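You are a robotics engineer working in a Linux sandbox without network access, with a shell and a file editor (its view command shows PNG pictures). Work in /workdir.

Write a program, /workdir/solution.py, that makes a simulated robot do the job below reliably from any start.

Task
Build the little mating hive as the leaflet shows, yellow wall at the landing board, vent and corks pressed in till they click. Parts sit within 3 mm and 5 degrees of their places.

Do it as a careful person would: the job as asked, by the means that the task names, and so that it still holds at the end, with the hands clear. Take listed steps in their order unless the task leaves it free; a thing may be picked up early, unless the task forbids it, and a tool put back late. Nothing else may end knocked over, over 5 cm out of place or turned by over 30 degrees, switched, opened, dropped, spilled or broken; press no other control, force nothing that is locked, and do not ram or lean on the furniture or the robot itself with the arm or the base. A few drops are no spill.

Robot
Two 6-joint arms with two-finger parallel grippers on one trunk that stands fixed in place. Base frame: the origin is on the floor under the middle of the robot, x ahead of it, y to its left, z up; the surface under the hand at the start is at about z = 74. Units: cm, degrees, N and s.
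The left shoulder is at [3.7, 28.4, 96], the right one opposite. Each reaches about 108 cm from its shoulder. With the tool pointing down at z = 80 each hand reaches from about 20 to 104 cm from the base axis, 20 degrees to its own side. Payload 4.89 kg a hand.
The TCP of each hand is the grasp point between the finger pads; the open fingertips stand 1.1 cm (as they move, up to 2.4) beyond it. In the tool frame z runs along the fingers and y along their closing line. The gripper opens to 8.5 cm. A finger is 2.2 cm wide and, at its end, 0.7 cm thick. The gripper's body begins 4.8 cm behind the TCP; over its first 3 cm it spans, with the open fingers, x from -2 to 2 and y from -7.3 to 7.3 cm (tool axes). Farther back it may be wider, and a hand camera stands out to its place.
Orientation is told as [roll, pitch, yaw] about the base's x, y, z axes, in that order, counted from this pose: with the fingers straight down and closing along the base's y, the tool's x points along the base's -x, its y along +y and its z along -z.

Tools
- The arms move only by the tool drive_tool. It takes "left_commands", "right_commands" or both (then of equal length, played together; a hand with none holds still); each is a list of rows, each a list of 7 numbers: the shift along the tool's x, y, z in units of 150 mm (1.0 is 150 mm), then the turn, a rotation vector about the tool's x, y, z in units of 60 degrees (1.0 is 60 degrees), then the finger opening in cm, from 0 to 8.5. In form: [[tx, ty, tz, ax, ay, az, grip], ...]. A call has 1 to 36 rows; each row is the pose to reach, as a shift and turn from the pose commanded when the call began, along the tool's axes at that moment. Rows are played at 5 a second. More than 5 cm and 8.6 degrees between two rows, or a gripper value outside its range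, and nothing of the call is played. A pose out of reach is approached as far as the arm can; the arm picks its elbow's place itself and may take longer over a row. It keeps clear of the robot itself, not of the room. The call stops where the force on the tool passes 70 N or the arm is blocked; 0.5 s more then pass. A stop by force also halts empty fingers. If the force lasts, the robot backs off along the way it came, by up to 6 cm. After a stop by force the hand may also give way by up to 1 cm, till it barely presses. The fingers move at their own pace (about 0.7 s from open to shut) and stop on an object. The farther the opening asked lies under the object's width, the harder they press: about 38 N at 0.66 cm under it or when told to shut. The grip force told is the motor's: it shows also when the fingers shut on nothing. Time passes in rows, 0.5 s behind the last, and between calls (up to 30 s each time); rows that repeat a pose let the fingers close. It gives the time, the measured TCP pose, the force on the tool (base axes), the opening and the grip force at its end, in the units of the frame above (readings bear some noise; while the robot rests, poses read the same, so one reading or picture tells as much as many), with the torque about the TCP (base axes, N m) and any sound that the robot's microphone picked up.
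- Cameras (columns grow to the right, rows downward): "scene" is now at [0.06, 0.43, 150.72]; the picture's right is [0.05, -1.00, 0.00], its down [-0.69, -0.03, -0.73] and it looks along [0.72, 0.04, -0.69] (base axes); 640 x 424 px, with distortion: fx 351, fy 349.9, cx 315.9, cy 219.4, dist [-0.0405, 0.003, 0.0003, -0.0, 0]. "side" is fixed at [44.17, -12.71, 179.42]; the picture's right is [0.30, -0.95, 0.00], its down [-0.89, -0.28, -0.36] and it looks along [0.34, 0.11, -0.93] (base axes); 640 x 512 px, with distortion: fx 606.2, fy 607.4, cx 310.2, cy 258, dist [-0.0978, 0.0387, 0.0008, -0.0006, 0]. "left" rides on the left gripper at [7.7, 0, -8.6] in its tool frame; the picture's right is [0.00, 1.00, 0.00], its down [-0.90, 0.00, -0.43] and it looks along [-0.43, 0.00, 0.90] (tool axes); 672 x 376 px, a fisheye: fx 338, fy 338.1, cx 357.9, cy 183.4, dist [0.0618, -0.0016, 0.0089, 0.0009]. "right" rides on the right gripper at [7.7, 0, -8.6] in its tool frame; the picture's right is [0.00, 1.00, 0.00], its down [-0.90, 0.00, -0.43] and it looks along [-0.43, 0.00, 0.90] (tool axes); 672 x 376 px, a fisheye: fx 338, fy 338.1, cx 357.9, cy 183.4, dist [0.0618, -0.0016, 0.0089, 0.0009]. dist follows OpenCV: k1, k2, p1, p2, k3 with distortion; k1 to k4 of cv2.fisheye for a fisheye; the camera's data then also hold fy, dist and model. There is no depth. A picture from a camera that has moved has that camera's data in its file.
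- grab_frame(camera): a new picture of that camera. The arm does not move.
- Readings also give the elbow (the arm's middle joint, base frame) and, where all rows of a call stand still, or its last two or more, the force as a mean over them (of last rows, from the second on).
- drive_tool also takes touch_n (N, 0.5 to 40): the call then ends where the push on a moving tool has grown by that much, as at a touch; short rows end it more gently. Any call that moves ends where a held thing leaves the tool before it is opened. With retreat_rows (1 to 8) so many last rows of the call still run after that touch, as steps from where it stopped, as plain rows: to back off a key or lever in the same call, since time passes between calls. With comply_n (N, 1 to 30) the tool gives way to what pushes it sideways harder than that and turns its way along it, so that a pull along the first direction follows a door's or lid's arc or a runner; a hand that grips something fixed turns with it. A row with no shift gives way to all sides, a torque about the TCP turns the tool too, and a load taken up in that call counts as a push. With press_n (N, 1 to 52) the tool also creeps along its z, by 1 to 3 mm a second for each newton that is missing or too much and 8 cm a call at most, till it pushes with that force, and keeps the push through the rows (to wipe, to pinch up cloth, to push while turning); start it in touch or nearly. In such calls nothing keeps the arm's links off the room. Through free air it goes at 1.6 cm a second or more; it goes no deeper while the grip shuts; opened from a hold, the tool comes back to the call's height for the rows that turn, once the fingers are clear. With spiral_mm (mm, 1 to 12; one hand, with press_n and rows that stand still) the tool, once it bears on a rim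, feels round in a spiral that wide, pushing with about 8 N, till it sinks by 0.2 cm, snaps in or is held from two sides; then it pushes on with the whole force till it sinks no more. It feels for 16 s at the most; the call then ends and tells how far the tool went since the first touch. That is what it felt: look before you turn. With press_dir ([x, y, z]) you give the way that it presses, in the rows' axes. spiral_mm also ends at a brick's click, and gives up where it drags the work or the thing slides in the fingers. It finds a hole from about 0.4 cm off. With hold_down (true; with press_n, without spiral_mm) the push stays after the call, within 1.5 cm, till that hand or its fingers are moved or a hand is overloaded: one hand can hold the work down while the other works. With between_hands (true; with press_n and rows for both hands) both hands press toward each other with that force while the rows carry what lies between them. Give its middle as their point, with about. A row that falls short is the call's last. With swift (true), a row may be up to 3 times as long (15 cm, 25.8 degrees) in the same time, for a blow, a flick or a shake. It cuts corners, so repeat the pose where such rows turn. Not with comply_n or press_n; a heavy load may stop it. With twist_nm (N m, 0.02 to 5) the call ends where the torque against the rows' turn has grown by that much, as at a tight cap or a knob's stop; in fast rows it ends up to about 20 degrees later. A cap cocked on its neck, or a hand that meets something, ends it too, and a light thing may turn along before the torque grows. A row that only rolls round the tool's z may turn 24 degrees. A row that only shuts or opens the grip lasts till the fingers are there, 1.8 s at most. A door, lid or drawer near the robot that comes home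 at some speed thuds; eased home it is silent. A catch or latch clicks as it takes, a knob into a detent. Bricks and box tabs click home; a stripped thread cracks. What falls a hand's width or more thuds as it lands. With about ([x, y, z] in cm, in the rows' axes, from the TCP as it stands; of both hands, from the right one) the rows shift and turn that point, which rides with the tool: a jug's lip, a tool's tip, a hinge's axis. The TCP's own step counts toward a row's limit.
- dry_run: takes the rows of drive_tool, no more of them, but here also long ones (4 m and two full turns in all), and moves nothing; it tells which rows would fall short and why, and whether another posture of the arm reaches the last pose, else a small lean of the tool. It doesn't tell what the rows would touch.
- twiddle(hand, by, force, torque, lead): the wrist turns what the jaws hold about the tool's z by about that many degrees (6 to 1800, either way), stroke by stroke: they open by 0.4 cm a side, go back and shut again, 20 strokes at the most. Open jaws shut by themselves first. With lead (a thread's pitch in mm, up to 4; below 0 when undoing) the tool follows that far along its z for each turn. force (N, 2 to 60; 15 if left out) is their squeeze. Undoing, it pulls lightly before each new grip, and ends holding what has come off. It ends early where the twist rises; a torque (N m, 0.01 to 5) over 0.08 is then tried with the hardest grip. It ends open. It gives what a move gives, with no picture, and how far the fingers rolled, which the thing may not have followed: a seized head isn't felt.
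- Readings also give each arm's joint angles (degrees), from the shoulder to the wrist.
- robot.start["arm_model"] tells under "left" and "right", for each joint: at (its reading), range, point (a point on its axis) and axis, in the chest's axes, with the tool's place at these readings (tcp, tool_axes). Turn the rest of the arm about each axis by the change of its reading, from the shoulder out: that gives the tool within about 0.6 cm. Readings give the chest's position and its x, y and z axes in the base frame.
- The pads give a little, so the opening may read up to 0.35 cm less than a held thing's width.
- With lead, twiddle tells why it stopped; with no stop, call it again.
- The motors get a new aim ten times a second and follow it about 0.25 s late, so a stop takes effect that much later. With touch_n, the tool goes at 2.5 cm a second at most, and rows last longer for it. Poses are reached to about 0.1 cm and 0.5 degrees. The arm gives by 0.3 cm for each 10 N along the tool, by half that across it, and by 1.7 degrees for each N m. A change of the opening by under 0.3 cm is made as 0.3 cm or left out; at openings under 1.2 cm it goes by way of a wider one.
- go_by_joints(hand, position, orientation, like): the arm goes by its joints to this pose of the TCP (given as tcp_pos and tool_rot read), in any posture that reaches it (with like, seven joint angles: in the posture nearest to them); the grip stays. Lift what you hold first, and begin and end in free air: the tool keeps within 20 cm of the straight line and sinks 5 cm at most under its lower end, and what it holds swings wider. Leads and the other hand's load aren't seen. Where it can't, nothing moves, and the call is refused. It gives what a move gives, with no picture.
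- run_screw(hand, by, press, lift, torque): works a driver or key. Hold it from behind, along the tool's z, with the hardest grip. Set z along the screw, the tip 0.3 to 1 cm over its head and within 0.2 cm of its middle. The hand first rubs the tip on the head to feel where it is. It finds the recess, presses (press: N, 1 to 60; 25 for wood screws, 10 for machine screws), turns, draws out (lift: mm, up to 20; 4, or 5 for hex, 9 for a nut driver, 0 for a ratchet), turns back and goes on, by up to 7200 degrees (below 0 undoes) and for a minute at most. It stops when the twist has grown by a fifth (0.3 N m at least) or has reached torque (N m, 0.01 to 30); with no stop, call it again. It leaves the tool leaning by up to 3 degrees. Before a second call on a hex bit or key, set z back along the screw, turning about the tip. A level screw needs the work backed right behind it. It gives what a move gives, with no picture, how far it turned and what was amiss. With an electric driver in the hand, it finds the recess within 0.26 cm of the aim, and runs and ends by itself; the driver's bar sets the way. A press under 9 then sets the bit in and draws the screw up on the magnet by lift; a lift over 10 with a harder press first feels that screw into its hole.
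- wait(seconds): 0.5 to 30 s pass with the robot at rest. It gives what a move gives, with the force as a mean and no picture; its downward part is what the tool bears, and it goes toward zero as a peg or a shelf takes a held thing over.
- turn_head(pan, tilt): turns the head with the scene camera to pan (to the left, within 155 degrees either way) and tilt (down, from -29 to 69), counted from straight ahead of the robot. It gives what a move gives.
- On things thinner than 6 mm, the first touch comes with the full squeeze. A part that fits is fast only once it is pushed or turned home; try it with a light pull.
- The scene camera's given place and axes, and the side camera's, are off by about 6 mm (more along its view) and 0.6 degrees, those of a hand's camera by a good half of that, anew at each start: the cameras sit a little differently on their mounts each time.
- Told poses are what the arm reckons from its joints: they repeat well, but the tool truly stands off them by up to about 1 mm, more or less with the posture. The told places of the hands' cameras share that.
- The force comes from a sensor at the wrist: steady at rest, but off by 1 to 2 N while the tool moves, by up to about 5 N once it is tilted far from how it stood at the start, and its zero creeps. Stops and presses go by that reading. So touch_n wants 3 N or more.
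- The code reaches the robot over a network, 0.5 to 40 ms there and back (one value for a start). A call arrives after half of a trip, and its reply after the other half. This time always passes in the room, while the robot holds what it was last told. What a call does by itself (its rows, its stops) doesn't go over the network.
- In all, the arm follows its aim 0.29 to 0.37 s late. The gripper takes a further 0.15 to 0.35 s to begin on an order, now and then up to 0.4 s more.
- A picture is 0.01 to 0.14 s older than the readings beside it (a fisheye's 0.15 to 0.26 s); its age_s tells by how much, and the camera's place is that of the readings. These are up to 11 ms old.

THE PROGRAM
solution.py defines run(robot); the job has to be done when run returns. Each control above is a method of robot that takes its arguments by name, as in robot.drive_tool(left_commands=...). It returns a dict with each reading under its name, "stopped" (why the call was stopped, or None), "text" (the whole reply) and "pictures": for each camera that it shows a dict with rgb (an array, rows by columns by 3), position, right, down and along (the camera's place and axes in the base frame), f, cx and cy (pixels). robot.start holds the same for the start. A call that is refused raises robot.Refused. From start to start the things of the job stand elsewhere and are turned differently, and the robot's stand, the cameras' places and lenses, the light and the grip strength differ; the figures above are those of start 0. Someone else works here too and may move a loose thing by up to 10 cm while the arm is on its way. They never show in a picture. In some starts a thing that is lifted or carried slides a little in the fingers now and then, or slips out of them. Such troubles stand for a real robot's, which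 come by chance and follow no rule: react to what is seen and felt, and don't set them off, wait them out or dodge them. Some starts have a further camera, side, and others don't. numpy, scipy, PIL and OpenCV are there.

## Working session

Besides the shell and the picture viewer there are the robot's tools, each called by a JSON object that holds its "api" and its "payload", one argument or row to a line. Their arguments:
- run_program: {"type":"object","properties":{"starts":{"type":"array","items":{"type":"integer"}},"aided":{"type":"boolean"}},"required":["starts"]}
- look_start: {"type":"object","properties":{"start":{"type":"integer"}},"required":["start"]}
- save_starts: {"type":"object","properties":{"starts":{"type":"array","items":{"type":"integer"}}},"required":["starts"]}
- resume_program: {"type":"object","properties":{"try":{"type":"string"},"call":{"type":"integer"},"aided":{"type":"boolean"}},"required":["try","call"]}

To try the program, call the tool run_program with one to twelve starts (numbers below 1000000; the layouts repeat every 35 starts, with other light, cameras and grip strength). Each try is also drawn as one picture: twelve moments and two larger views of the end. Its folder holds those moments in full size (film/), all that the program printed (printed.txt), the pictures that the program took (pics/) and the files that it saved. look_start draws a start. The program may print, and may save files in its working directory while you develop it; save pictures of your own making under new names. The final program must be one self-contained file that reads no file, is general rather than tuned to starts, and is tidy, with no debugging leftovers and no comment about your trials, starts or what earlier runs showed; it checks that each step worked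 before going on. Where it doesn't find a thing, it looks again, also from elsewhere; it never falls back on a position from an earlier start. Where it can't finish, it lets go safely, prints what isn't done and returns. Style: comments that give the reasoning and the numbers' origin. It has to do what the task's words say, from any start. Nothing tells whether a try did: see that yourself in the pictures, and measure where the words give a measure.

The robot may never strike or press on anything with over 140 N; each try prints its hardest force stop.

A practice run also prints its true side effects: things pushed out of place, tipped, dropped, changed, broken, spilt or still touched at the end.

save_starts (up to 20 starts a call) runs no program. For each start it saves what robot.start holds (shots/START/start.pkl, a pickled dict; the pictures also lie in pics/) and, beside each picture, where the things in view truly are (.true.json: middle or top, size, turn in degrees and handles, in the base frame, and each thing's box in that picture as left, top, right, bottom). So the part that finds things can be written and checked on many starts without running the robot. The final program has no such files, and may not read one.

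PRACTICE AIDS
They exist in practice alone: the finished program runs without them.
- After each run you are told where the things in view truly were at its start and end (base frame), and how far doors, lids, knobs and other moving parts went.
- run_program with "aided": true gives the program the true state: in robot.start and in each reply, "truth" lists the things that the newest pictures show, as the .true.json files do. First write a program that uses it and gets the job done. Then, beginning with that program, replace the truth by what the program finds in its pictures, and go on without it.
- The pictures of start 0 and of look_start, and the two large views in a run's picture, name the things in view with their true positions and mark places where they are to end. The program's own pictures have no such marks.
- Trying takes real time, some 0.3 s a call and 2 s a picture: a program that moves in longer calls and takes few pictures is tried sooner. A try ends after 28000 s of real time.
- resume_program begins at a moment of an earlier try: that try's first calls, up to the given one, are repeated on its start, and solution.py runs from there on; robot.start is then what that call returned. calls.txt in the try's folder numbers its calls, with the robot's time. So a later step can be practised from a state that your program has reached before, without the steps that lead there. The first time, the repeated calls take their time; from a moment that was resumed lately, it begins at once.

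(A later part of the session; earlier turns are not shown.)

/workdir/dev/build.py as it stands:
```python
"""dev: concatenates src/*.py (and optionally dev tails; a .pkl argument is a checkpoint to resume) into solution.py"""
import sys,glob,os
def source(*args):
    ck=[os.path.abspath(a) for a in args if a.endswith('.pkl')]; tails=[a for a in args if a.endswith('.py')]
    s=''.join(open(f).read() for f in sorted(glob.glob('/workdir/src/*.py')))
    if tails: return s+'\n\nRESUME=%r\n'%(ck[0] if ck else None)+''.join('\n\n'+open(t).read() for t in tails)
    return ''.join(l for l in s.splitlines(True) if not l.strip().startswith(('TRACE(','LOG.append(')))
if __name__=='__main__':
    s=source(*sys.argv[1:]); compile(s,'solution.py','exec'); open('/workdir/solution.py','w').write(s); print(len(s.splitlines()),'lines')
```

```bash
cd /workdir && cat src/60_bench.py
```

```text
# ---------------------------------------------------------------- what stands on the table

# The leaflet's parts, those first that are hardest to mistake for another.
BILL = ['roof', 'floor', 'crown board', 'feeder', 'yellow wall', 'excluder', *['frame'] * 4, 'white wall',
        'end wall', 'end wall', 'gate', 'vent', 'cork', 'cork']
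AREA = (45, -70), (112, 85)                 # the part of the room that the hands can work in
SURE = 0.5                                  # a false guess hardly ever finds this share of its edges


def rest_pose(name):
    return frame(z=TABLE - (RACKS[name][0][0][2] if name in RACKS else 0))


def squared(shape, pose):
    """A pose turned about the shape's middle until the axis that is nearest to the vertical stands vertical."""
    up = pose[:3, abs(pose[2, :3]).argmax()]
    middle, axis = frame(*carry(pose, shape.middle)), np.cross(up * np.sign(up[2]), [0, 0, 1])
    return middle @ screw([0, 0, 0, *unit(axis) * np.degrees(np.arcsin(norm(axis)))]) @ inverse(middle) @ pose


def ranked(guesses):
    return sorted(guesses, key=Part.merit, reverse=True)


def distinct(guesses, distance):
    """Those guesses that lie apart from all before them."""
    return [there for index, there in enumerate(guesses)
            if all(norm(there.middle() - other.middle()) > distance for other in guesses[:index])]


class Bench:
    """The parts, their racks and whatever else is in the way."""

    def __init__(self):
        self.parts, self.racks = [], []
        self.foreign = joined([])
        self.margins = np.full((1, 1), np.inf)      # how far each cell of the area lies inside the table's edge
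        self.front = AREA[0][0]                     # x of the table's edge toward the robot

    def named(self, *names):
        """The parts of some kinds, without the fallen ones."""
        return [part for part in self.parts if part.name in names and not part.fallen()]

    def nearest(self, name, pose, but=()):
        return min((part for part in self.named(name) if part not in but),
                   key=lambda part: norm(part.pose[:3, 3] - pose[:3, 3]), default=None)

    def standing(self, but=(), core=False):
        """The solids of the racks and of the parts that no hand holds."""
        return joined([solids(part.pose, part.shape.opaque if core else part.shape.boxes)
                       for part in self.parts if not part.arm and part not in but] + self.racks)

    def obstacles(self, but=()):
        top = solids(np.eye(4), [box(self.front - 0.3, 150, -150, 150, TABLE - 10, TABLE)])
        return joined([self.standing(but), self.foreign, top])

    def covers(self, view, but=()):
        return joined([view.hands] + [solids(part.seen_from(view), part.shape.opaque)
                                      for part in self.parts if part.arm and part not in but])

    def scenery(self, view, part):
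        """What may hide a part in a view."""
        if part.name == 'pads':
            return joined([])
        return joined([self.covers(view, [part]), self.standing([part], core=True)])

    def chart(self, views, area=AREA, but=()):
        return Chart(views, *area, lambda view: joined([self.covers(view), self.standing(but, core=True)]))

    def find(self, name, shape, chart, rest, but=()):
        """The best place for such a part that no known part takes, or None if nothing looks like it."""
        taken = self.standing(but, core=True)

        def scenery(view, part):
            rack = solids(part.pose, RACKS[name] if rest[2, 2] > 0.9 and rest[2, 3] > TABLE else [])
            return joined([self.covers(view), taken, rack])

        vacant = (found for found in chart.candidates(shape, PAINT.get(name, 'pale'), rest)
                  if self.room(found[1][:2, 3]) > 1 and clearance(solids(found[1], shape.opaque), taken) > -0.3)
        merits = {}
        for score, pose in itertools.islice(vacant, 16):
            part = Part(name, pose, shape)
            fit(chart.views, {part: STANDING}, scenery)
            LOG.append('%d/%d/%d'%(100*score,100*part.support,part.hits))
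            # Half of a long wall's upper edges are those of its notches, which show little contrast.
            if score * part.support > (0.1 if name in ('yellow wall', 'white wall') else 0.22):
                merits[part] = score * part.merit()
        best = max(merits, key=merits.get, default=None)
        if best:
            locate(chart.views, best, STANDING, scenery)
            best.pose = slid(rest, best.pose)
        return best if best and best.support > 0.4 else None

    def follow(self, views, part, spread=None, tries=4000):
        """Fits a part that rests near where it was last seen: it may have slid and turned on its support."""
        before, spins = part.pose, part.shape.round and abs(part.pose[2, 2]) > 0.999
        if spread is None:
            spread = doubt(0.6, 0.6, 0.06, 0.1, 0.1, 0.1 if spins else 3, about=inverse(before) @ frame(*part.middle()))
        locate(views, part, spread, self.scenery, tries)
        part.pose = slid(before, part.pose)

    def reconsider(self, views, part, start, spread, gain, tries=4000):
        """Searches widely for a part that has just been fitted.  True if that finds it better.

        A wide search finds some edges anywhere, so it is believed only if it finds more of them by some gain.
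        """
        guess = Part(part.name, start, part.shape, part.arm)
        locate(views, guess, spread, lambda view, _: self.scenery(view, part), tries)
        TRACE('slid', self, guess.support, between(start, guess.pose), _truth(part.name, guess.seen_from(views[0])))
        better = guess.support > max(gain * part.support, 0.3)
        if better:
            part.pose, part.support = guess.pose, guess.support
        return better

    def fallen_guesses(self, name, shape, views, area, hints):
        """Guesses at a part that may lie any way up: first those that lie square on something, then those that lean."""
        others, fixed = self.obstacles(), self.obstacles([part for part in self.parts if part.support < SURE])
        spread = doubt(*[0.5] * 3, *[30 / shape.radius] * 3, about=frame(*shape.middle))

        def guess(pose):
            there = Part(name, pose, shape)
            for _ in range(2):
                fit(views, {there: spread}, self.scenery, reaches=(6, 3, 1.5))
            return there

        def possible(pose, slack):
            # It has to rest on something.  It may overlap a part that shows badly, as it may have pushed that aside.
            body = solids(pose, shape.opaque)
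            return (max(clearance(body, others), -clearance(body, fixed)) < slack < clearance(body, self.foreign)
                    and self.room(carry(pose, shape.middle)) > 0)

        def polished(guesses, count):
            # A fit may have caught on the wrong ones of some parallel edges, or lie far off along its right ones.
            slides = [doubt(*0.2 + axis * shape.radius / 2.5, *[10 / shape.radius] * 3, about=frame(*shape.middle)) for axis in np.eye(3)]
            for there, wider in itertools.product(guesses[:count], [1.4 * spread, *slides, 1.4 * spread]):
                locate(views, there, wider, self.scenery, 2500)
            return guesses

        poses = (pose for pose in Space(self, views, *area, PAINT.get(name, 'pale')).candidates(shape) if possible(pose, 1.2))
        rough = polished(distinct(ranked(map(guess, [*hints, *itertools.islice(poses, 8)])), 1.0), 2)
        leaning = polished(ranked(guess(there.pose @ turn) for there in rough[:3] for turn in shape.look_alikes()), 4)
        leaning, square = [there for there in ranked(leaning) if possible(there.pose, 0.7)][:12], []
        for there in leaning:
            pose = squared(shape, there.pose)
            if np.radians(norm(between(pose, there.pose)[3:])) * shape.radius < 0.8:
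                lying = shape.on_table(pose)
                square.append(Part(name, lying if pose[2, 3] - lying[2, 3] < 0.4 else pose, shape))
                self.follow(views, square[-1], tries=0)
        return square, leaning

    def unexplained(self, view):
        """A view without the edges of the known parts, from which a search could piece together almost anything."""
        rest = copy.copy(view)
        rest.usable = view.usable.copy()
        for part in self.parts:
            edges, _ = visible_edges(view, part, self.scenery(view, part))
            ends = view.project(carry(part.seen_from(view), edges[:, :1] + edges[:, 1:2] * [[-0.2], [0.2]]))
            cv2.polylines(rest.usable, ends.round().astype(np.int32), False, 0, 3)
        return rest

    def align(self, views, guess):
        """Shifts some views of a guess alike, till they agree.  The tool stands up to 1 mm off its told pose."""
        spread = doubt(0.3, 0.3, 0.3, 5, 5, 5, about=frame(*guess.shape.middle))
        fit(views, {copy.copy(guess): spread}, self.scenery, views)
        mounts = [view.mount for view in views]
        for view in views:
            view.mount = np.mean(mounts, 0) * [1, 1, 0, 1, 1, 1]

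    def guesses(self, part, views, area, places):
        """Where a lost part may be, the likeliest first: at one of some places, upright within an area, or fallen there."""
        views = [self.unexplained(view) for view in views]
        chart, standing = self.chart(views, area), [Part(part.name, place, part.shape) for place in places]
        for there, place in zip(standing, places):
            fit(views, {there: doubt(0.2, 0.1, 0.03, 0.3, 0.3, 0.5)}, self.scenery, reaches=(4, 2.5, 1.5))
            there.pose = slid(place, there.pose)
        for rest in [frame(z=TABLE)] + [rest_pose(part.name)] * (part.name in RACKS):
            standing += filter(None, [self.find(part.name, part.shape, chart, rest)])
        hints = [there.pose for there in standing if there.support > 0.25]
        square, leaning = self.fallen_guesses(part.name, part.shape, views, area, hints)
        # The more a pose is free to move, the more edges it finds anywhere.  A board hardly ever lands on its head.
        for group, credit in ((standing, 1.15), (square, 1.12), (leaning, 1.0)):
            for there in group:
                there.credit = credit * (0.8 if there.name in RACKS and there.pose[2, 2] < -0.9 else 1)
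        return ranked(standing + square + leaning)

    def missing(self):
        return [name for index, name in enumerate(BILL) if BILL[:index].count(name) >= len(self.named(name))]

    def adjust(self, views, fingers):
        """Fits all parts and the cameras' mounts together."""
        doubts = {**{part: STANDING for part in self.parts}, **{part: EXACT for part in fingers}}
        fit(views, doubts, self.scenery, [part.arm for part in fingers], reaches=(5, 3, 2, 1.5, 1.5))
        for part in self.parts:
            part.pose = part.home = slid(rest_pose(part.name), part.pose)
        self.racks = [solids(part.pose, RACKS[part.name]) for part in self.parts if part.name in RACKS]

    def take_stock(self, views, fingers):
        """Finds the parts that are still missing.

        Large parts come first: they tell the mounts' turn and what is hidden, which sharpens the chart for the rest.
        """
        for wanted in (BILL[:4], BILL[:13], BILL):
            chart = self.chart(views)
            for name in filter(wanted.__contains__, self.missing()):
                LOG.append('\n'+name)
                part = self.find(name, SHAPES[name], chart, rest_pose(name))
                if part:
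                    self.parts.append(part)
                    if name in RACKS:
                        self.racks.append(solids(part.pose, RACKS[name]))
            self.adjust(views, fingers)
            self.map_table(self.chart(views))

    def map_table(self, chart):
        """Maps the table, and what stands on it that is no known part."""
        votes, sights = 0, 0
        for view, image, weight in chart.projections(TABLE):
            votes, sights = votes + weight * likeness(image, 'table', view.arm.cast), sights + weight
        seen, share = sights > 0.02, votes / (sights + 1e-6)
        # The table is the convex outline of the largest patch that the views agree on and of the parts.
        agreed = cv2.morphologyEx(np.uint8(seen & (share > 0.6)), cv2.MORPH_OPEN, np.ones((5, 5)))
        patch = max(cv2.findContours(agreed, cv2.RETR_EXTERNAL, cv2.CHAIN_APPROX_SIMPLE)[0], key=cv2.contourArea)[:, 0]
        outline = np.vstack([patch, *[(part.pose[:2, 3] - AREA[0]) / CELL for part in self.parts]])
        table = cv2.fillConvexPoly(np.zeros_like(agreed), cv2.convexHull(outline.astype(np.int32)), 1)
        self.margins = cv2.distanceTransform(table, cv2.DIST_L2, 5) * CELL
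        self.front = AREA[0][0] + CELL * np.median(table[table.any(1)].argmax(1))
        strange = cv2.morphologyEx(np.uint8(seen & (share < 0.15) & (self.margins > 1.5)), cv2.MORPH_OPEN, np.ones((5, 5)))
        # Each foreign thing counts as twice as tall as it is wide, up to the leaflets' 28 cm, in strips 3 cm wide.
        count, labels, stats, _ = cv2.connectedComponentsWithStats(strange)
        blocks = []
        for label, row in itertools.product(range(1, count), range(0, len(labels), 10)):
            cells = chart.cells[row:row + 10][labels[row:row + 10] == label]
            height = min(28, 2 * CELL * np.sqrt(stats[label, cv2.CC_STAT_AREA]))
            if len(cells):
                blocks.append([[*cells.min(0), TABLE], [*cells.max(0), TABLE + height]])
        self.foreign = solids(np.eye(4), blocks)

    def room(self, points):
        """How far points lie inside the table's edge."""
        cell = np.clip((np.asarray(points)[..., :2] - AREA[0]) / CELL, 0, np.array(self.margins.shape[::-1]) - 1).astype(int)
        return self.margins[cell[..., 1], cell[..., 0]]
```

```bash
cd /workdir && ./py dev/build.py dev/trace.py && cp -r src tmp/src_025 && df -h /workdir | tail -1
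```

```text
2427 lines
/dev/vda        252G   15G   67G  19% /
```

{"api": "run_program", "payload": {
  "starts": [140,141,142,143,144,145,146,147,148,149,150,151],
  "aided": true
}}

```text
start 140: the program ran to its end; ended at 1103 s after 425 calls; force stops 0; side effects: none; picture: runs/025_start140/film.png
truly, at the start (base frame, cm): hive floor middle [87.2, 4.1, 80.9], turned -96.0 degrees; yellow front wall middle [84.2, -15.3, 79.3], turned -180.0 degrees; white long wall middle [84.2, -11.1, 79.3], turned -180.0 degrees; end wall middle [77.8, -19.9, 79.3], turned -90.0 degrees; end wall middle [90.6, -19.9, 79.3], turned -90.0 degrees; comb frame middle [87.0, -26.8, 80.0], turned -90.0 degrees; comb frame middle [87.0, -30.4, 80.0], turned -90.0 degrees; comb frame middle [87.0, -34.0, 80.0], turned -90.0 degrees; comb frame middle [87.0, -37.6, 80.0], turned -90.0 degrees; queen excluder middle [75.8, -32.2, 79.4], turned 0.0 degrees; feeder tub middle [65.3, -38.0, 78.7], turned -82.0 degrees; entrance gate middle [65.2, -9.0, 77.2], turned -90.0 degrees; crown board middle [81.4, 25.9, 75.1], turned -3.0 degrees; hive roof middle [80.3, 43.2, 76.9], turned -2.0 degrees; vent insert middle [63.1, 17.8, 75.0], turned 139.0 degrees; cork stopper middle [62.1, 30.5, 75.0], turned -61.0 degrees
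truly, at the end (base frame, cm): hive floor middle [71.1, 7.8, 80.9], turned -177.0 degrees; yellow front wall middle [71.5, 12.4, 85.7], turned -177.0 degrees; white long wall middle [71.4, 0.6, 80.4], turned -177.0 degrees; end wall middle [60.6, 5.8, 80.4], turned 3.0 degrees; end wall middle [81.6, 6.9, 80.4], turned 3.0 degrees; comb frame middle [87.0, -26.8, 80.0], turned -90.0 degrees; comb frame middle [87.0, -30.4, 80.0], turned -90.0 degrees; comb frame middle [87.0, -34.0, 80.0], turned -90.0 degrees; comb frame middle [87.0, -37.6, 80.0], turned -90.0 degrees; queen excluder middle [75.8, -32.2, 79.4], turned 0.0 degrees; feeder tub middle [65.3, -38.0, 78.7], turned -82.0 degrees; entrance gate middle [77.3, 9.2, 76.5], turned -5.0 degrees; crown board middle [81.4, 25.9, 75.1], turned -3.0 degrees; hive roof middle [80.3, 43.2, 76.9], turned -2.0 degrees; vent insert middle [74.5, 6.5, 75.9], turned 142.0 degrees; cork stopper middle [62.1, 30.5, 75.0], turned -61.0 degrees
the part slipped out of the left hand
the gate is lost, or lies where no hand gets hold of it
the gate is lost, or lies where no hand gets hold of it
the gate is lost, or lies where no hand gets hold of it
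the gate is lost, or lies where no hand gets hold of it
the gate is lost, or lies where no hand gets hold of it
the gate is lost, or lies where no hand gets hold of it
the gate is lost, or lies where no hand gets hold of it
the gate is lost, or lies where no hand gets hold of it
the gate is lost, or lies where no hand gets hold of it
gave up
Not built in: gate, feeder, excluder, frame, frame, frame, frame, crown board, cork, cork, roof

start 141: the program ran to its end; ended at 1344 s after 574 calls; force stops 0; side effects: none; picture: runs/025_start141/film.png
truly, at the start (base frame, cm): hive floor middle [84.4, 6.0, 80.9], turned -99.0 degrees; yellow front wall middle [84.2, -15.3, 79.3], turned -180.0 degrees; white long wall middle [84.2, -11.1, 79.3], turned -180.0 degrees; end wall middle [77.8, -19.9, 79.3], turned -90.0 degrees; end wall middle [90.6, -19.9, 79.3], turned -90.0 degrees; comb frame middle [87.0, -26.8, 80.0], turned -90.0 degrees; comb frame middle [87.0, -30.4, 80.0], turned -90.0 degrees; comb frame middle [87.0, -34.0, 80.0], turned -90.0 degrees; comb frame middle [87.0, -37.6, 80.0], turned -90.0 degrees; queen excluder middle [75.8, -32.2, 79.4], turned 0.0 degrees; feeder tub middle [75.4, -49.6, 78.7], turned 91.0 degrees; entrance gate middle [65.2, -9.0, 77.2], turned -90.0 degrees; crown board middle [73.1, 28.6, 75.1], turned -1.0 degrees; hive roof middle [80.6, 44.9, 76.9], turned -3.0 degrees; vent insert middle [67.8, -31.1, 75.0], turned -122.0 degrees; cork stopper middle [65.1, 13.8, 75.0], turned 27.0 degrees
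truly, at the end (base frame, cm): hive floor middle [71.0, 8.6, 80.9], turned -180.0 degrees; yellow front wall middle [71.0, 13.2, 80.4], turned -180.0 degrees; white long wall middle [71.1, 1.4, 80.4], turned -180.0 degrees; end wall middle [60.5, 7.1, 80.4], turned 1.0 degrees; end wall middle [81.5, 7.2, 80.4], turned 0.0 degrees; comb frame middle [79.3, 7.2, 81.0], turned 1.0 degrees; comb frame middle [76.1, 7.2, 81.0], turned 0.0 degrees; comb frame middle [72.9, 7.2, 81.0], turned 1.0 degrees; comb frame middle [69.6, 7.1, 81.0], turned 1.0 degrees; queen excluder middle [67.2, 7.2, 80.4], turned 1.0 degrees; feeder tub middle [63.5, 7.1, 80.3], turned -179.0 degrees; entrance gate middle [74.4, 13.6, 78.4], turned 1.0 degrees; crown board middle [71.1, 7.2, 86.3], turned 0.0 degrees; hive roof middle [71.0, 7.1, 87.7], turned 0.0 degrees; vent insert middle [74.4, 7.2, 75.9], turned -122.0 degrees; cork stopper middle [76.1, 7.2, 86.3], turned 23.0 degrees
the part slipped out of the right hand
the part slipped out of the right hand
the part slipped out of the right hand

start 142: the program ran to its end; ended at 1179 s after 534 calls; force stops 0; side effects: none; picture: runs/025_start142/film.png
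truly, at the start (base frame, cm): hive floor middle [80.6, 5.5, 80.9], turned -91.0 degrees; yellow front wall middle [84.2, -15.3, 79.3], turned -180.0 degrees; white long wall middle [86.7, -10.8, 79.3], turned 177.0 degrees; end wall middle [77.8, -19.9, 79.3], turned -90.0 degrees; end wall middle [90.6, -19.9, 79.3], turned -90.0 degrees; comb frame middle [87.0, -26.8, 80.0], turned -90.0 degrees; comb frame middle [87.0, -30.4, 80.0], turned -90.0 degrees; comb frame middle [87.0, -34.0, 80.0], turned -90.0 degrees; comb frame middle [87.0, -37.6, 80.0], turned -90.0 degrees; queen excluder middle [75.8, -32.2, 79.4], turned 0.0 degrees; feeder tub middle [64.7, 6.9, 78.7], turned -42.0 degrees; entrance gate middle [65.2, -9.0, 77.2], turned -90.0 degrees; crown board middle [86.7, 25.8, 75.1], turned 1.0 degrees; hive roof middle [84.1, 43.5, 76.9], turned 3.0 degrees; vent insert middle [93.7, -5.0, 75.0], turned 114.0 degrees; cork stopper middle [66.2, 20.5, 75.0], turned -124.0 degrees
truly, at the end (base frame, cm): hive floor middle [72.2, 8.2, 80.9], turned 179.0 degrees; yellow front wall middle [72.3, 12.7, 80.4], turned 179.0 degrees; white long wall middle [72.2, 1.0, 80.4], turned 179.0 degrees; end wall middle [61.7, 6.7, 80.4], turned -1.0 degrees; end wall middle [82.7, 6.5, 80.4], turned -1.0 degrees; comb frame middle [80.5, 6.5, 81.0], turned -1.0 degrees; comb frame middle [77.3, 6.6, 81.0], turned -1.0 degrees; comb frame middle [74.1, 6.6, 81.0], turned -1.0 degrees; comb frame middle [70.9, 6.6, 81.0], turned -1.0 degrees; queen excluder middle [68.5, 6.7, 80.4], turned -1.0 degrees; feeder tub middle [64.7, 6.8, 80.3], turned -1.0 degrees; entrance gate middle [75.7, 13.1, 78.4], turned -1.0 degrees; crown board middle [72.2, 6.7,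 86.3], turned -1.0 degrees; hive roof middle [72.2, 6.7, 87.7], turned -1.0 degrees; vent insert middle [75.5, 6.6, 75.9], turned 112.0 degrees; cork stopper middle [67.2, 6.7, 86.3], turned -117.0 degrees

start 143: the program ran to its end; ended at 1224 s after 545 calls; force stops 0; side effects: none; picture: runs/025_start143/film.png
truly, at the start (base frame, cm): hive floor middle [86.3, 3.9, 80.9], turned -96.0 degrees; yellow front wall middle [84.2, -15.3, 79.3], turned -180.0 degrees; white long wall middle [84.2, -11.1, 79.3], turned -180.0 degrees; end wall middle [77.8, -19.9, 79.3], turned -90.0 degrees; end wall middle [90.6, -19.9, 79.3], turned -90.0 degrees; comb frame middle [87.0, -26.8, 80.0], turned -90.0 degrees; comb frame middle [87.0, -30.4, 80.0], turned -90.0 degrees; comb frame middle [87.0, -34.0, 80.0], turned -90.0 degrees; comb frame middle [87.0, -37.6, 80.0], turned -90.0 degrees; queen excluder middle [75.8, -32.2, 79.4], turned 0.0 degrees; feeder tub middle [85.5, -48.7, 78.7], turned 144.0 degrees; entrance gate middle [65.2, -9.0, 77.2], turned -90.0 degrees; crown board middle [85.8, 26.8, 75.1], turned -2.0 degrees; hive roof middle [83.2, 46.4, 76.9], turned -175.0 degrees; vent insert middle [65.5, 18.5, 75.0], turned -12.0 degrees; cork stopper middle [62.5, 34.8, 75.0], turned -60.0 degrees
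truly, at the end (base frame, cm): hive floor middle [64.4, 11.1, 80.9], turned -90.0 degrees; yellow front wall middle [59.8, 11.2, 80.4], turned -90.0 degrees; white long wall middle [71.6, 11.2, 80.4], turned -90.0 degrees; end wall middle [66.0, 0.6, 80.4], turned -90.0 degrees; end wall middle [65.9, 21.6, 80.4], turned -90.0 degrees; comb frame middle [65.9, 19.4, 81.0], turned -90.0 degrees; comb frame middle [65.9, 16.2, 81.0], turned -90.0 degrees; comb frame middle [65.9, 12.9, 81.0], turned -90.0 degrees; comb frame middle [65.9, 9.7, 81.0], turned -90.0 degrees; queen excluder middle [65.9, 7.3, 80.4], turned 90.0 degrees; feeder tub middle [65.9, 3.6, 80.3], turned 90.0 degrees; entrance gate middle [59.5, 14.6, 78.4], turned -90.0 degrees; crown board middle [65.9, 11.1, 86.3], turned -90.0 degrees; hive roof middle [65.9, 11.1, 87.7], turned 90.0 degrees; vent insert middle [65.9, 14.5, 75.9], turned -12.0 degrees; cork stopper middle [65.9, 16.1, 86.3], turned -60.0 degrees

start 144: the program ran to its end; ended at 1208 s after 538 calls; force stops 0; side effects: none; picture: runs/025_start144/film.png
truly, at the start (base frame, cm): hive floor middle [82.3, 16.1, 80.9], turned -92.0 degrees; yellow front wall middle [84.2, -5.3, 79.3], turned 180.0 degrees; white long wall middle [84.2, -1.1, 79.3], turned -180.0 degrees; end wall middle [77.8, -9.9, 79.3], turned -90.0 degrees; end wall middle [90.6, -9.9, 79.3], turned -90.0 degrees; comb frame middle [87.0, -16.8, 80.0], turned -90.0 degrees; comb frame middle [87.0, -20.4, 80.0], turned -90.0 degrees; comb frame middle [87.0, -24.0, 80.0], turned -90.0 degrees; comb frame middle [87.0, -27.6, 80.0], turned -90.0 degrees; queen excluder middle [75.8, -22.2, 79.4], turned 0.0 degrees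; feeder tub middle [66.1, 11.8, 78.7], turned 24.0 degrees; entrance gate middle [65.2, 1.0, 77.2], turned -90.0 degrees; crown board middle [83.5, 36.8, 75.1], turned 1.0 degrees; hive roof middle [84.5, 53.4, 76.9], turned -5.0 degrees; vent insert middle [70.2, -2.3, 75.0], turned 105.0 degrees; cork stopper middle [66.6, 36.0, 75.0], turned 2.0 degrees
truly, at the end (base frame, cm): hive floor middle [64.5, -26.6, 80.9], turned -90.0 degrees; yellow front wall middle [59.9, -26.6, 80.4], turned -90.0 degrees; white long wall middle [71.7, -26.6, 80.4], turned -90.0 degrees; end wall middle [66.0, -37.1, 80.4], turned -90.0 degrees; end wall middle [66.1, -16.1, 80.4], turned -90.0 degrees; comb frame middle [66.0, -28.0, 81.0], turned -90.0 degrees; comb frame middle [66.0, -18.4, 81.0], turned -90.0 degrees; comb frame middle [66.0, -21.6, 81.0], turned -90.0 degrees; comb frame middle [66.0, -24.8, 81.0], turned -90.0 degrees; queen excluder middle [66.0, -30.4, 80.4], turned 90.0 degrees; feeder tub middle [65.9, -34.0, 80.3], turned 89.0 degrees; entrance gate middle [59.5, -23.2, 78.4], turned -91.0 degrees; crown board middle [66.0, -26.7, 86.3], turned 89.0 degrees; hive roof middle [65.9, -26.4, 87.7], turned -90.0 degrees; vent insert middle [66.0, -23.2, 75.9], turned 105.0 degrees; cork stopper middle [66.1, -21.7, 86.3], turned 6.0 degrees

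start 145: the program ran to its end; ended at 1231 s after 557 calls; force stops 0; side effects: none; picture: runs/025_start145/film.png
truly, at the start (base frame, cm): hive floor middle [83.9, 4.7, 80.9], turned -99.0 degrees; yellow front wall middle [84.2, -15.3, 79.3], turned 180.0 degrees; white long wall middle [84.2, -11.1, 79.3], turned -180.0 degrees; end wall middle [77.8, -19.9, 79.3], turned -90.0 degrees; end wall middle [90.6, -19.9, 79.3], turned -90.0 degrees; comb frame middle [87.0, -26.8, 80.0], turned -90.0 degrees; comb frame middle [87.0, -30.4, 80.0], turned -90.0 degrees; comb frame middle [87.0, -34.0, 80.0], turned -90.0 degrees; comb frame middle [87.0, -37.6, 80.0], turned -90.0 degrees; queen excluder middle [75.8, -32.2, 79.4], turned 0.0 degrees; feeder tub middle [87.8, -45.1, 78.7], turned -88.0 degrees; entrance gate middle [65.2, -9.0, 77.2], turned -90.0 degrees; crown board middle [84.2, 26.9, 75.1], turned 0.0 degrees; hive roof middle [80.5, 44.6, 76.9], turned -1.0 degrees; vent insert middle [63.3, 0.7, 75.0], turned -56.0 degrees; cork stopper middle [62.1, 19.3, 75.0], turned 63.0 degrees
truly, at the end (base frame, cm): hive floor middle [71.1, 8.0, 80.9], turned 180.0 degrees; yellow front wall middle [71.1, 12.6, 80.4], turned 180.0 degrees; white long wall middle [71.0, 0.8, 80.4], turned 180.0 degrees; end wall middle [60.5, 6.6, 80.4], turned 0.0 degrees; end wall middle [81.6, 6.4, 80.4], turned 0.0 degrees; comb frame middle [79.3, 6.5, 81.0], turned 0.0 degrees; comb frame middle [76.1, 6.5, 81.0], turned 0.0 degrees; comb frame middle [72.9, 6.5, 81.0], turned 0.0 degrees; comb frame middle [69.7, 6.5, 81.0], turned 0.0 degrees; queen excluder middle [67.2, 6.5, 80.4], turned 0.0 degrees; feeder tub middle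 [63.7, 6.6, 80.3], turned 0.0 degrees; entrance gate middle [74.4, 12.9, 78.4], turned -1.0 degrees; crown board middle [71.1, 6.5, 86.3], turned 0.0 degrees; hive roof middle [71.1, 6.6, 87.7], turned 0.0 degrees; vent insert middle [74.5, 6.5, 75.9], turned -57.0 degrees; cork stopper middle [66.1, 6.6, 86.3], turned 97.0 degrees

start 146: the program ran to its end; ended at 1210 s after 534 calls; force stops 0; side effects: none; picture: runs/025_start146/film.png
truly, at the start (base frame, cm): hive floor middle [79.8, 19.1, 80.9], turned -92.0 degrees; yellow front wall middle [84.2, -0.3, 79.3], turned 180.0 degrees; white long wall middle [84.2, 3.9, 79.3], turned -180.0 degrees; end wall middle [77.8, -4.9, 79.3], turned -90.0 degrees; end wall middle [90.6, -4.9, 79.3], turned -90.0 degrees; comb frame middle [87.0, -11.8, 80.0], turned -90.0 degrees; comb frame middle [87.0, -15.4, 80.0], turned -90.0 degrees; comb frame middle [87.0, -19.0, 80.0], turned -90.0 degrees; comb frame middle [87.0, -22.6, 80.0], turned -90.0 degrees; queen excluder middle [75.8, -17.2, 79.4], turned 0.0 degrees; feeder tub middle [91.3, -32.6, 78.7], turned 123.0 degrees; entrance gate middle [65.2, 6.0, 77.2], turned -90.0 degrees; crown board middle [83.0, 40.7, 75.1], turned -5.0 degrees; hive roof middle [80.9, 59.3, 76.9], turned 6.0 degrees; vent insert middle [64.0, -10.8, 75.0], turned -137.0 degrees; cork stopper middle [61.9, 39.4, 75.0], turned -126.0 degrees
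truly, at the end (base frame, cm): hive floor middle [64.6, -20.5, 80.9], turned -90.0 degrees; yellow front wall middle [60.1, -20.7, 80.4], turned -90.0 degrees; white long wall middle [71.8, -20.6, 80.4], turned -90.0 degrees; end wall middle [66.2, -31.0, 80.4], turned -90.0 degrees; end wall middle [66.1, -10.0, 80.4], turned -90.0 degrees; comb frame middle [66.1, -12.5, 81.0], turned -90.0 degrees; comb frame middle [66.1, -15.6, 81.0], turned -90.0 degrees; comb frame middle [66.1, -18.8, 81.0], turned -90.0 degrees; comb frame middle [66.1, -22.1, 81.0], turned -89.0 degrees; queen excluder middle [66.2, -24.4, 80.4], turned -90.0 degrees; feeder tub middle [66.2, -28.0, 80.3], turned 90.0 degrees; entrance gate middle [59.7, -17.3, 78.4], turned -90.0 degrees; crown board middle [66.2, -20.6, 86.3], turned -90.0 degrees; hive roof middle [66.3, -20.4, 87.7], turned -90.0 degrees; vent insert middle [66.1, -17.1, 75.9], turned -106.0 degrees; cork stopper middle [66.2, -15.6, 86.3], turned -127.0 degrees

start 147: the program ran to its end; ended at 1249 s after 544 calls; force stops 0; side effects: none; picture: runs/025_start147/film.png
truly, at the start (base frame, cm): hive floor middle [84.7, 16.3, 80.9], turned 177.0 degrees; yellow front wall middle [84.2, -5.3, 79.3], turned 180.0 degrees; white long wall middle [84.2, -1.1, 79.3], turned -180.0 degrees; end wall middle [77.8, -9.9, 79.3], turned -90.0 degrees; end wall middle [90.6, -9.9, 79.3], turned -90.0 degrees; comb frame middle [87.0, -16.8, 80.0], turned -90.0 degrees; comb frame middle [87.0, -20.4, 80.0], turned -90.0 degrees; comb frame middle [87.0, -24.0, 80.0], turned -90.0 degrees; comb frame middle [87.0, -27.6, 80.0], turned -90.0 degrees; queen excluder middle [75.8, -22.2,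 79.4], turned 0.0 degrees; feeder tub middle [64.3, -25.0, 78.7], turned -75.0 degrees; entrance gate middle [65.2, 1.0, 77.2], turned -90.0 degrees; crown board middle [83.7, 39.4, 75.1], turned 1.0 degrees; hive roof middle [80.7, 55.6, 76.9], turned -1.0 degrees; vent insert middle [67.9, 13.2, 75.0], turned 177.0 degrees; cork stopper middle [66.3, 19.5, 75.0], turned 58.0 degrees
truly, at the end (base frame, cm): hive floor middle [64.5, -29.5, 80.9], turned -90.0 degrees; yellow front wall middle [59.9, -29.5, 80.4], turned -90.0 degrees; white long wall middle [71.7, -29.5, 80.4], turned -90.0 degrees; end wall middle [66.0, -40.0, 80.4], turned -90.0 degrees; end wall middle [66.1, -19.0, 80.4], turned -90.0 degrees; comb frame middle [66.0, -30.9, 81.0], turned -90.0 degrees; comb frame middle [66.0, -21.3, 81.0], turned -90.0 degrees; comb frame middle [66.0, -24.5, 81.0], turned -90.0 degrees; comb frame middle [65.9, -27.7, 81.0], turned -90.0 degrees; queen excluder middle [66.0, -33.4, 80.4], turned 90.0 degrees; feeder tub middle [66.0, -37.1, 80.3], turned -90.0 degrees; entrance gate middle [59.6, -26.0, 78.4], turned -89.0 degrees; crown board middle [66.0, -29.5, 86.3], turned 90.0 degrees; hive roof middle [66.0, -29.3, 87.7], turned -90.0 degrees; vent insert middle [66.0, -26.1, 75.9], turned 176.0 degrees; cork stopper middle [66.0, -24.5, 86.3], turned 55.0 degrees

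start 148: the program ran to its end; ended at 759 s after 225 calls; force stops 0; side effects: none; picture: runs/025_start148/film.png
truly, at the start (base frame, cm): hive floor middle [82.2, 7.1, 80.9], turned 176.0 degrees; yellow front wall middle [84.2, -15.3, 79.3], turned -180.0 degrees; white long wall middle [84.2, -11.1, 79.3], turned -180.0 degrees; end wall middle [77.8, -19.9, 79.3], turned -90.0 degrees; end wall middle [90.6, -19.9, 79.3], turned -90.0 degrees; comb frame middle [87.0, -26.8, 80.0], turned -90.0 degrees; comb frame middle [87.0, -30.4, 80.0], turned -90.0 degrees; comb frame middle [87.0, -34.0, 80.0], turned -90.0 degrees; comb frame middle [87.0, -37.6, 80.0], turned -90.0 degrees; queen excluder middle [75.8, -32.2, 79.4], turned 0.0 degrees; feeder tub middle [69.5, -46.0, 78.7], turned -102.0 degrees; entrance gate middle [65.2, -9.0, 77.2], turned -90.0 degrees; crown board middle [84.4, 25.3, 75.1], turned 2.0 degrees; hive roof middle [80.8, 43.0, 76.9], turned 3.0 degrees; vent insert middle [103.1, -7.6, 75.0], turned -156.0 degrees; cork stopper middle [62.6, 5.5, 75.0], turned -4.0 degrees
truly, at the end (base frame, cm): hive floor middle [71.1, 7.7, 80.9], turned -180.0 degrees; yellow front wall middle [84.2, -15.3, 79.3], turned -180.0 degrees; white long wall middle [84.2, -11.1, 79.3], turned -180.0 degrees; end wall middle [77.8, -19.9, 79.3], turned -90.0 degrees; end wall middle [90.6, -19.9, 79.3], turned -90.0 degrees; comb frame middle [87.0, -26.8, 80.0], turned -90.0 degrees; comb frame middle [87.0, -30.4, 80.0], turned -90.0 degrees; comb frame middle [87.0, -34.0, 80.0], turned -90.0 degrees; comb frame middle [87.0, -37.6, 80.0], turned -90.0 degrees; queen excluder middle [75.8, -32.2, 79.4], turned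 0.0 degrees; feeder tub middle [69.5, -46.0, 78.7], turned -102.0 degrees; entrance gate middle [65.2, -9.0, 77.2], turned -90.0 degrees; crown board middle [84.4, 25.3, 75.1], turned 2.0 degrees; hive roof middle [80.8, 43.0, 76.9], turned 3.0 degrees; vent insert middle [106.8, -7.3, 75.0], turned 107.0 degrees; cork stopper middle [64.0, -21.0, 75.0], turned -6.0 degrees
the part slipped out of the right hand
no room to move the vent to
no room to move the vent to
no room to move the vent to
no room to move the vent to
no room to move the vent to
no room to move the vent to
no room to move the vent to
no room to move the vent to
no room to move the vent to
gave up
Not built in: vent, end wall, end wall, white wall, yellow wall, gate, feeder, excluder, frame, frame, frame, frame, crown board, cork, cork, roof

start 149: the program ran to its end; ended at 1232 s after 534 calls; force stops 0; side effects: none; picture: runs/025_start149/film.png
truly, at the start (base frame, cm): hive floor middle [89.4, 14.4, 80.9], turned -89.0 degrees; yellow front wall middle [89.2, -5.3, 79.3], turned 180.0 degrees; white long wall middle [89.2, -1.1, 79.3], turned -180.0 degrees; end wall middle [82.8, -9.9, 79.3], turned -90.0 degrees; end wall middle [95.6, -9.9, 79.3], turned -90.0 degrees; comb frame middle [92.0, -16.8, 80.0], turned -90.0 degrees; comb frame middle [92.0, -20.4, 80.0], turned -90.0 degrees; comb frame middle [92.0, -24.0, 80.0], turned -90.0 degrees; comb frame middle [92.0, -27.6, 80.0], turned -90.0 degrees; queen excluder middle [80.8, -22.2, 79.4], turned 0.0 degrees; feeder tub middle [69.0, -15.7, 78.7], turned -167.0 degrees; entrance gate middle [70.2, 1.0, 77.2], turned -90.0 degrees; crown board middle [88.2, 34.9, 75.1], turned 0.0 degrees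; hive roof middle [83.7, 53.6, 76.9], turned -5.0 degrees; vent insert middle [69.3, 23.2, 75.0], turned 149.0 degrees; cork stopper middle [72.1, 16.4, 75.0], turned -23.0 degrees
truly, at the end (base frame, cm): hive floor middle [69.4, -29.4, 80.9], turned -90.0 degrees; yellow front wall middle [64.8, -29.4, 80.4], turned -90.0 degrees; white long wall middle [76.6, -29.5, 80.4], turned -90.0 degrees; end wall middle [70.9, -39.9, 80.4], turned -90.0 degrees; end wall middle [70.9, -18.9, 80.4], turned -90.0 degrees; comb frame middle [70.9, -30.8, 81.0], turned -90.0 degrees; comb frame middle [71.0, -21.2, 81.0], turned -90.0 degrees; comb frame middle [70.9, -24.4, 81.0], turned -90.0 degrees; comb frame middle [70.9, -27.6, 81.0], turned -90.0 degrees; queen excluder middle [70.9, -33.3, 80.4], turned 90.0 degrees; feeder tub middle [71.0, -36.9, 80.3], turned -90.0 degrees; entrance gate middle [64.5, -26.0, 78.4], turned -90.0 degrees; crown board middle [70.9, -29.4, 86.3], turned 90.0 degrees; hive roof middle [70.9, -29.4, 87.7], turned -90.0 degrees; vent insert middle [70.9, -26.0, 75.9], turned 149.0 degrees; cork stopper middle [70.9, -24.4, 86.3], turned -27.0 degrees

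start 150: the program ran to its end; ended at 544 s after 195 calls; force stops 0; side effects: none; picture: runs/025_start150/film.png
truly, at the start (base frame, cm): hive floor middle [94.3, 5.8, 80.9], turned -89.0 degrees; yellow front wall middle [89.2, -15.3, 79.3], turned -180.0 degrees; white long wall middle [89.2, -11.1, 79.3], turned -180.0 degrees; end wall middle [82.8, -19.9, 79.3], turned -90.0 degrees; end wall middle [95.6, -19.9, 79.3], turned -90.0 degrees; comb frame middle [92.0, -26.8, 80.0], turned -90.0 degrees; comb frame middle [92.0, -30.4, 80.0], turned -90.0 degrees; comb frame middle [92.0, -34.0, 80.0], turned -90.0 degrees; comb frame middle [92.0, -37.6, 80.0], turned -90.0 degrees; queen excluder middle [80.8, -32.2, 79.4], turned 0.0 degrees; feeder tub middle [80.0, 0.6, 78.7], turned 6.0 degrees; entrance gate middle [70.2, -9.0, 77.2], turned -90.0 degrees; crown board middle [85.4, 26.6, 75.1], turned 1.0 degrees; hive roof middle [87.7, 43.7, 76.9], turned 4.0 degrees; vent insert middle [68.8, 33.5, 75.0], turned 68.0 degrees; cork stopper middle [68.8, 7.7, 75.0], turned -116.0 degrees
truly, at the end (base frame, cm): hive floor middle [94.3, 5.8, 80.9], turned -89.0 degrees; yellow front wall middle [89.2, -15.3, 79.3], turned -180.0 degrees; white long wall middle [89.2, -11.1, 79.3], turned -180.0 degrees; end wall middle [82.8, -19.9, 79.3], turned -90.0 degrees; end wall middle [95.6, -19.9, 79.3], turned -90.0 degrees; comb frame middle [92.0, -26.8, 80.0], turned -90.0 degrees; comb frame middle [92.0, -30.4, 80.0], turned -90.0 degrees; comb frame middle [92.0, -34.0, 80.0], turned -90.0 degrees; comb frame middle [92.0, -37.6, 80.0], turned -90.0 degrees; queen excluder middle [80.8, -32.2, 79.4], turned 0.0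 degrees; feeder tub middle [80.0, 0.6, 78.7], turned 6.0 degrees; entrance gate middle [70.2, -9.0, 77.2], turned -90.0 degrees; crown board middle [85.4, 26.6, 75.1], turned 1.0 degrees; hive roof middle [87.7, 43.7, 76.9], turned 4.0 degrees; vent insert middle [68.8, 33.5, 75.0], turned 68.0 degrees; cork stopper middle [68.8, 7.7, 75.0], turned -116.0 degrees
no place for the hive within reach
no place for the hive within reach
no place for the hive within reach
no place for the hive within reach
no place for the hive within reach
no place for the hive within reach
no place for the hive within reach
no place for the hive within reach
no place for the hive within reach
no place for the hive within reach
gave up
Not built in: vent, end wall, end wall, white wall, yellow wall, gate, feeder, excluder, frame, frame, frame, frame, crown board, cork, cork, roof

start 151: the program ran to its end; ended at 1191 s after 545 calls; force stops 0; side effects: none; picture: runs/025_start151/film.png
truly, at the start (base frame, cm): hive floor middle [87.2, 4.8, 80.9], turned -86.0 degrees; yellow front wall middle [84.2, -15.3, 79.3], turned 180.0 degrees; white long wall middle [84.2, -11.1, 79.3], turned -180.0 degrees; end wall middle [77.8, -19.9, 79.3], turned -90.0 degrees; end wall middle [90.6, -19.9, 79.3], turned -90.0 degrees; comb frame middle [87.0, -26.8, 80.0], turned -90.0 degrees; comb frame middle [87.0, -30.4, 80.0], turned -90.0 degrees; comb frame middle [87.0, -34.0, 80.0], turned -90.0 degrees; comb frame middle [87.0, -37.6, 80.0], turned -90.0 degrees; queen excluder middle [75.8, -32.2, 79.4], turned 0.0 degrees; feeder tub middle [65.1, -21.4, 78.7], turned -6.0 degrees; entrance gate middle [65.2, -9.0, 77.2], turned -90.0 degrees; crown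 board middle [85.6, 27.0, 75.1], turned -1.0 degrees; hive roof middle [83.3, 44.4, 76.9], turned 1.0 degrees; vent insert middle [66.0, 39.4, 75.0], turned -144.0 degrees; cork stopper middle [65.5, 22.1, 75.0], turned 101.0 degrees
truly, at the end (base frame, cm): hive floor middle [71.2, 7.9, 80.9], turned -179.0 degrees; yellow front wall middle [71.1, 12.5, 80.4], turned -179.0 degrees; white long wall middle [71.3, 0.7, 80.4], turned -179.0 degrees; end wall middle [60.7, 6.2, 80.4], turned 1.0 degrees; end wall middle [81.7, 6.5, 80.4], turned 1.0 degrees; comb frame middle [79.4, 6.5, 81.0], turned 1.0 degrees; comb frame middle [76.2, 6.6, 81.0], turned 1.0 degrees; comb frame middle [73.0, 6.5, 81.0], turned 1.0 degrees; comb frame middle [69.8, 6.5, 81.0], turned 1.0 degrees; queen excluder middle [67.3, 6.4, 80.4], turned 1.0 degrees; feeder tub middle [63.7, 6.3, 80.3], turned 1.0 degrees; entrance gate middle [74.5, 12.9, 78.4], turned -179.0 degrees; crown board middle [71.3, 6.5, 86.3], turned 1.0 degrees; hive roof middle [71.2, 6.4, 87.7], turned 1.0 degrees; vent insert middle [74.6, 6.5, 75.9], turned -143.0 degrees; cork stopper middle [66.3, 6.4, 86.3], turned 103.0 degrees
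the feeder is not where it should be
```

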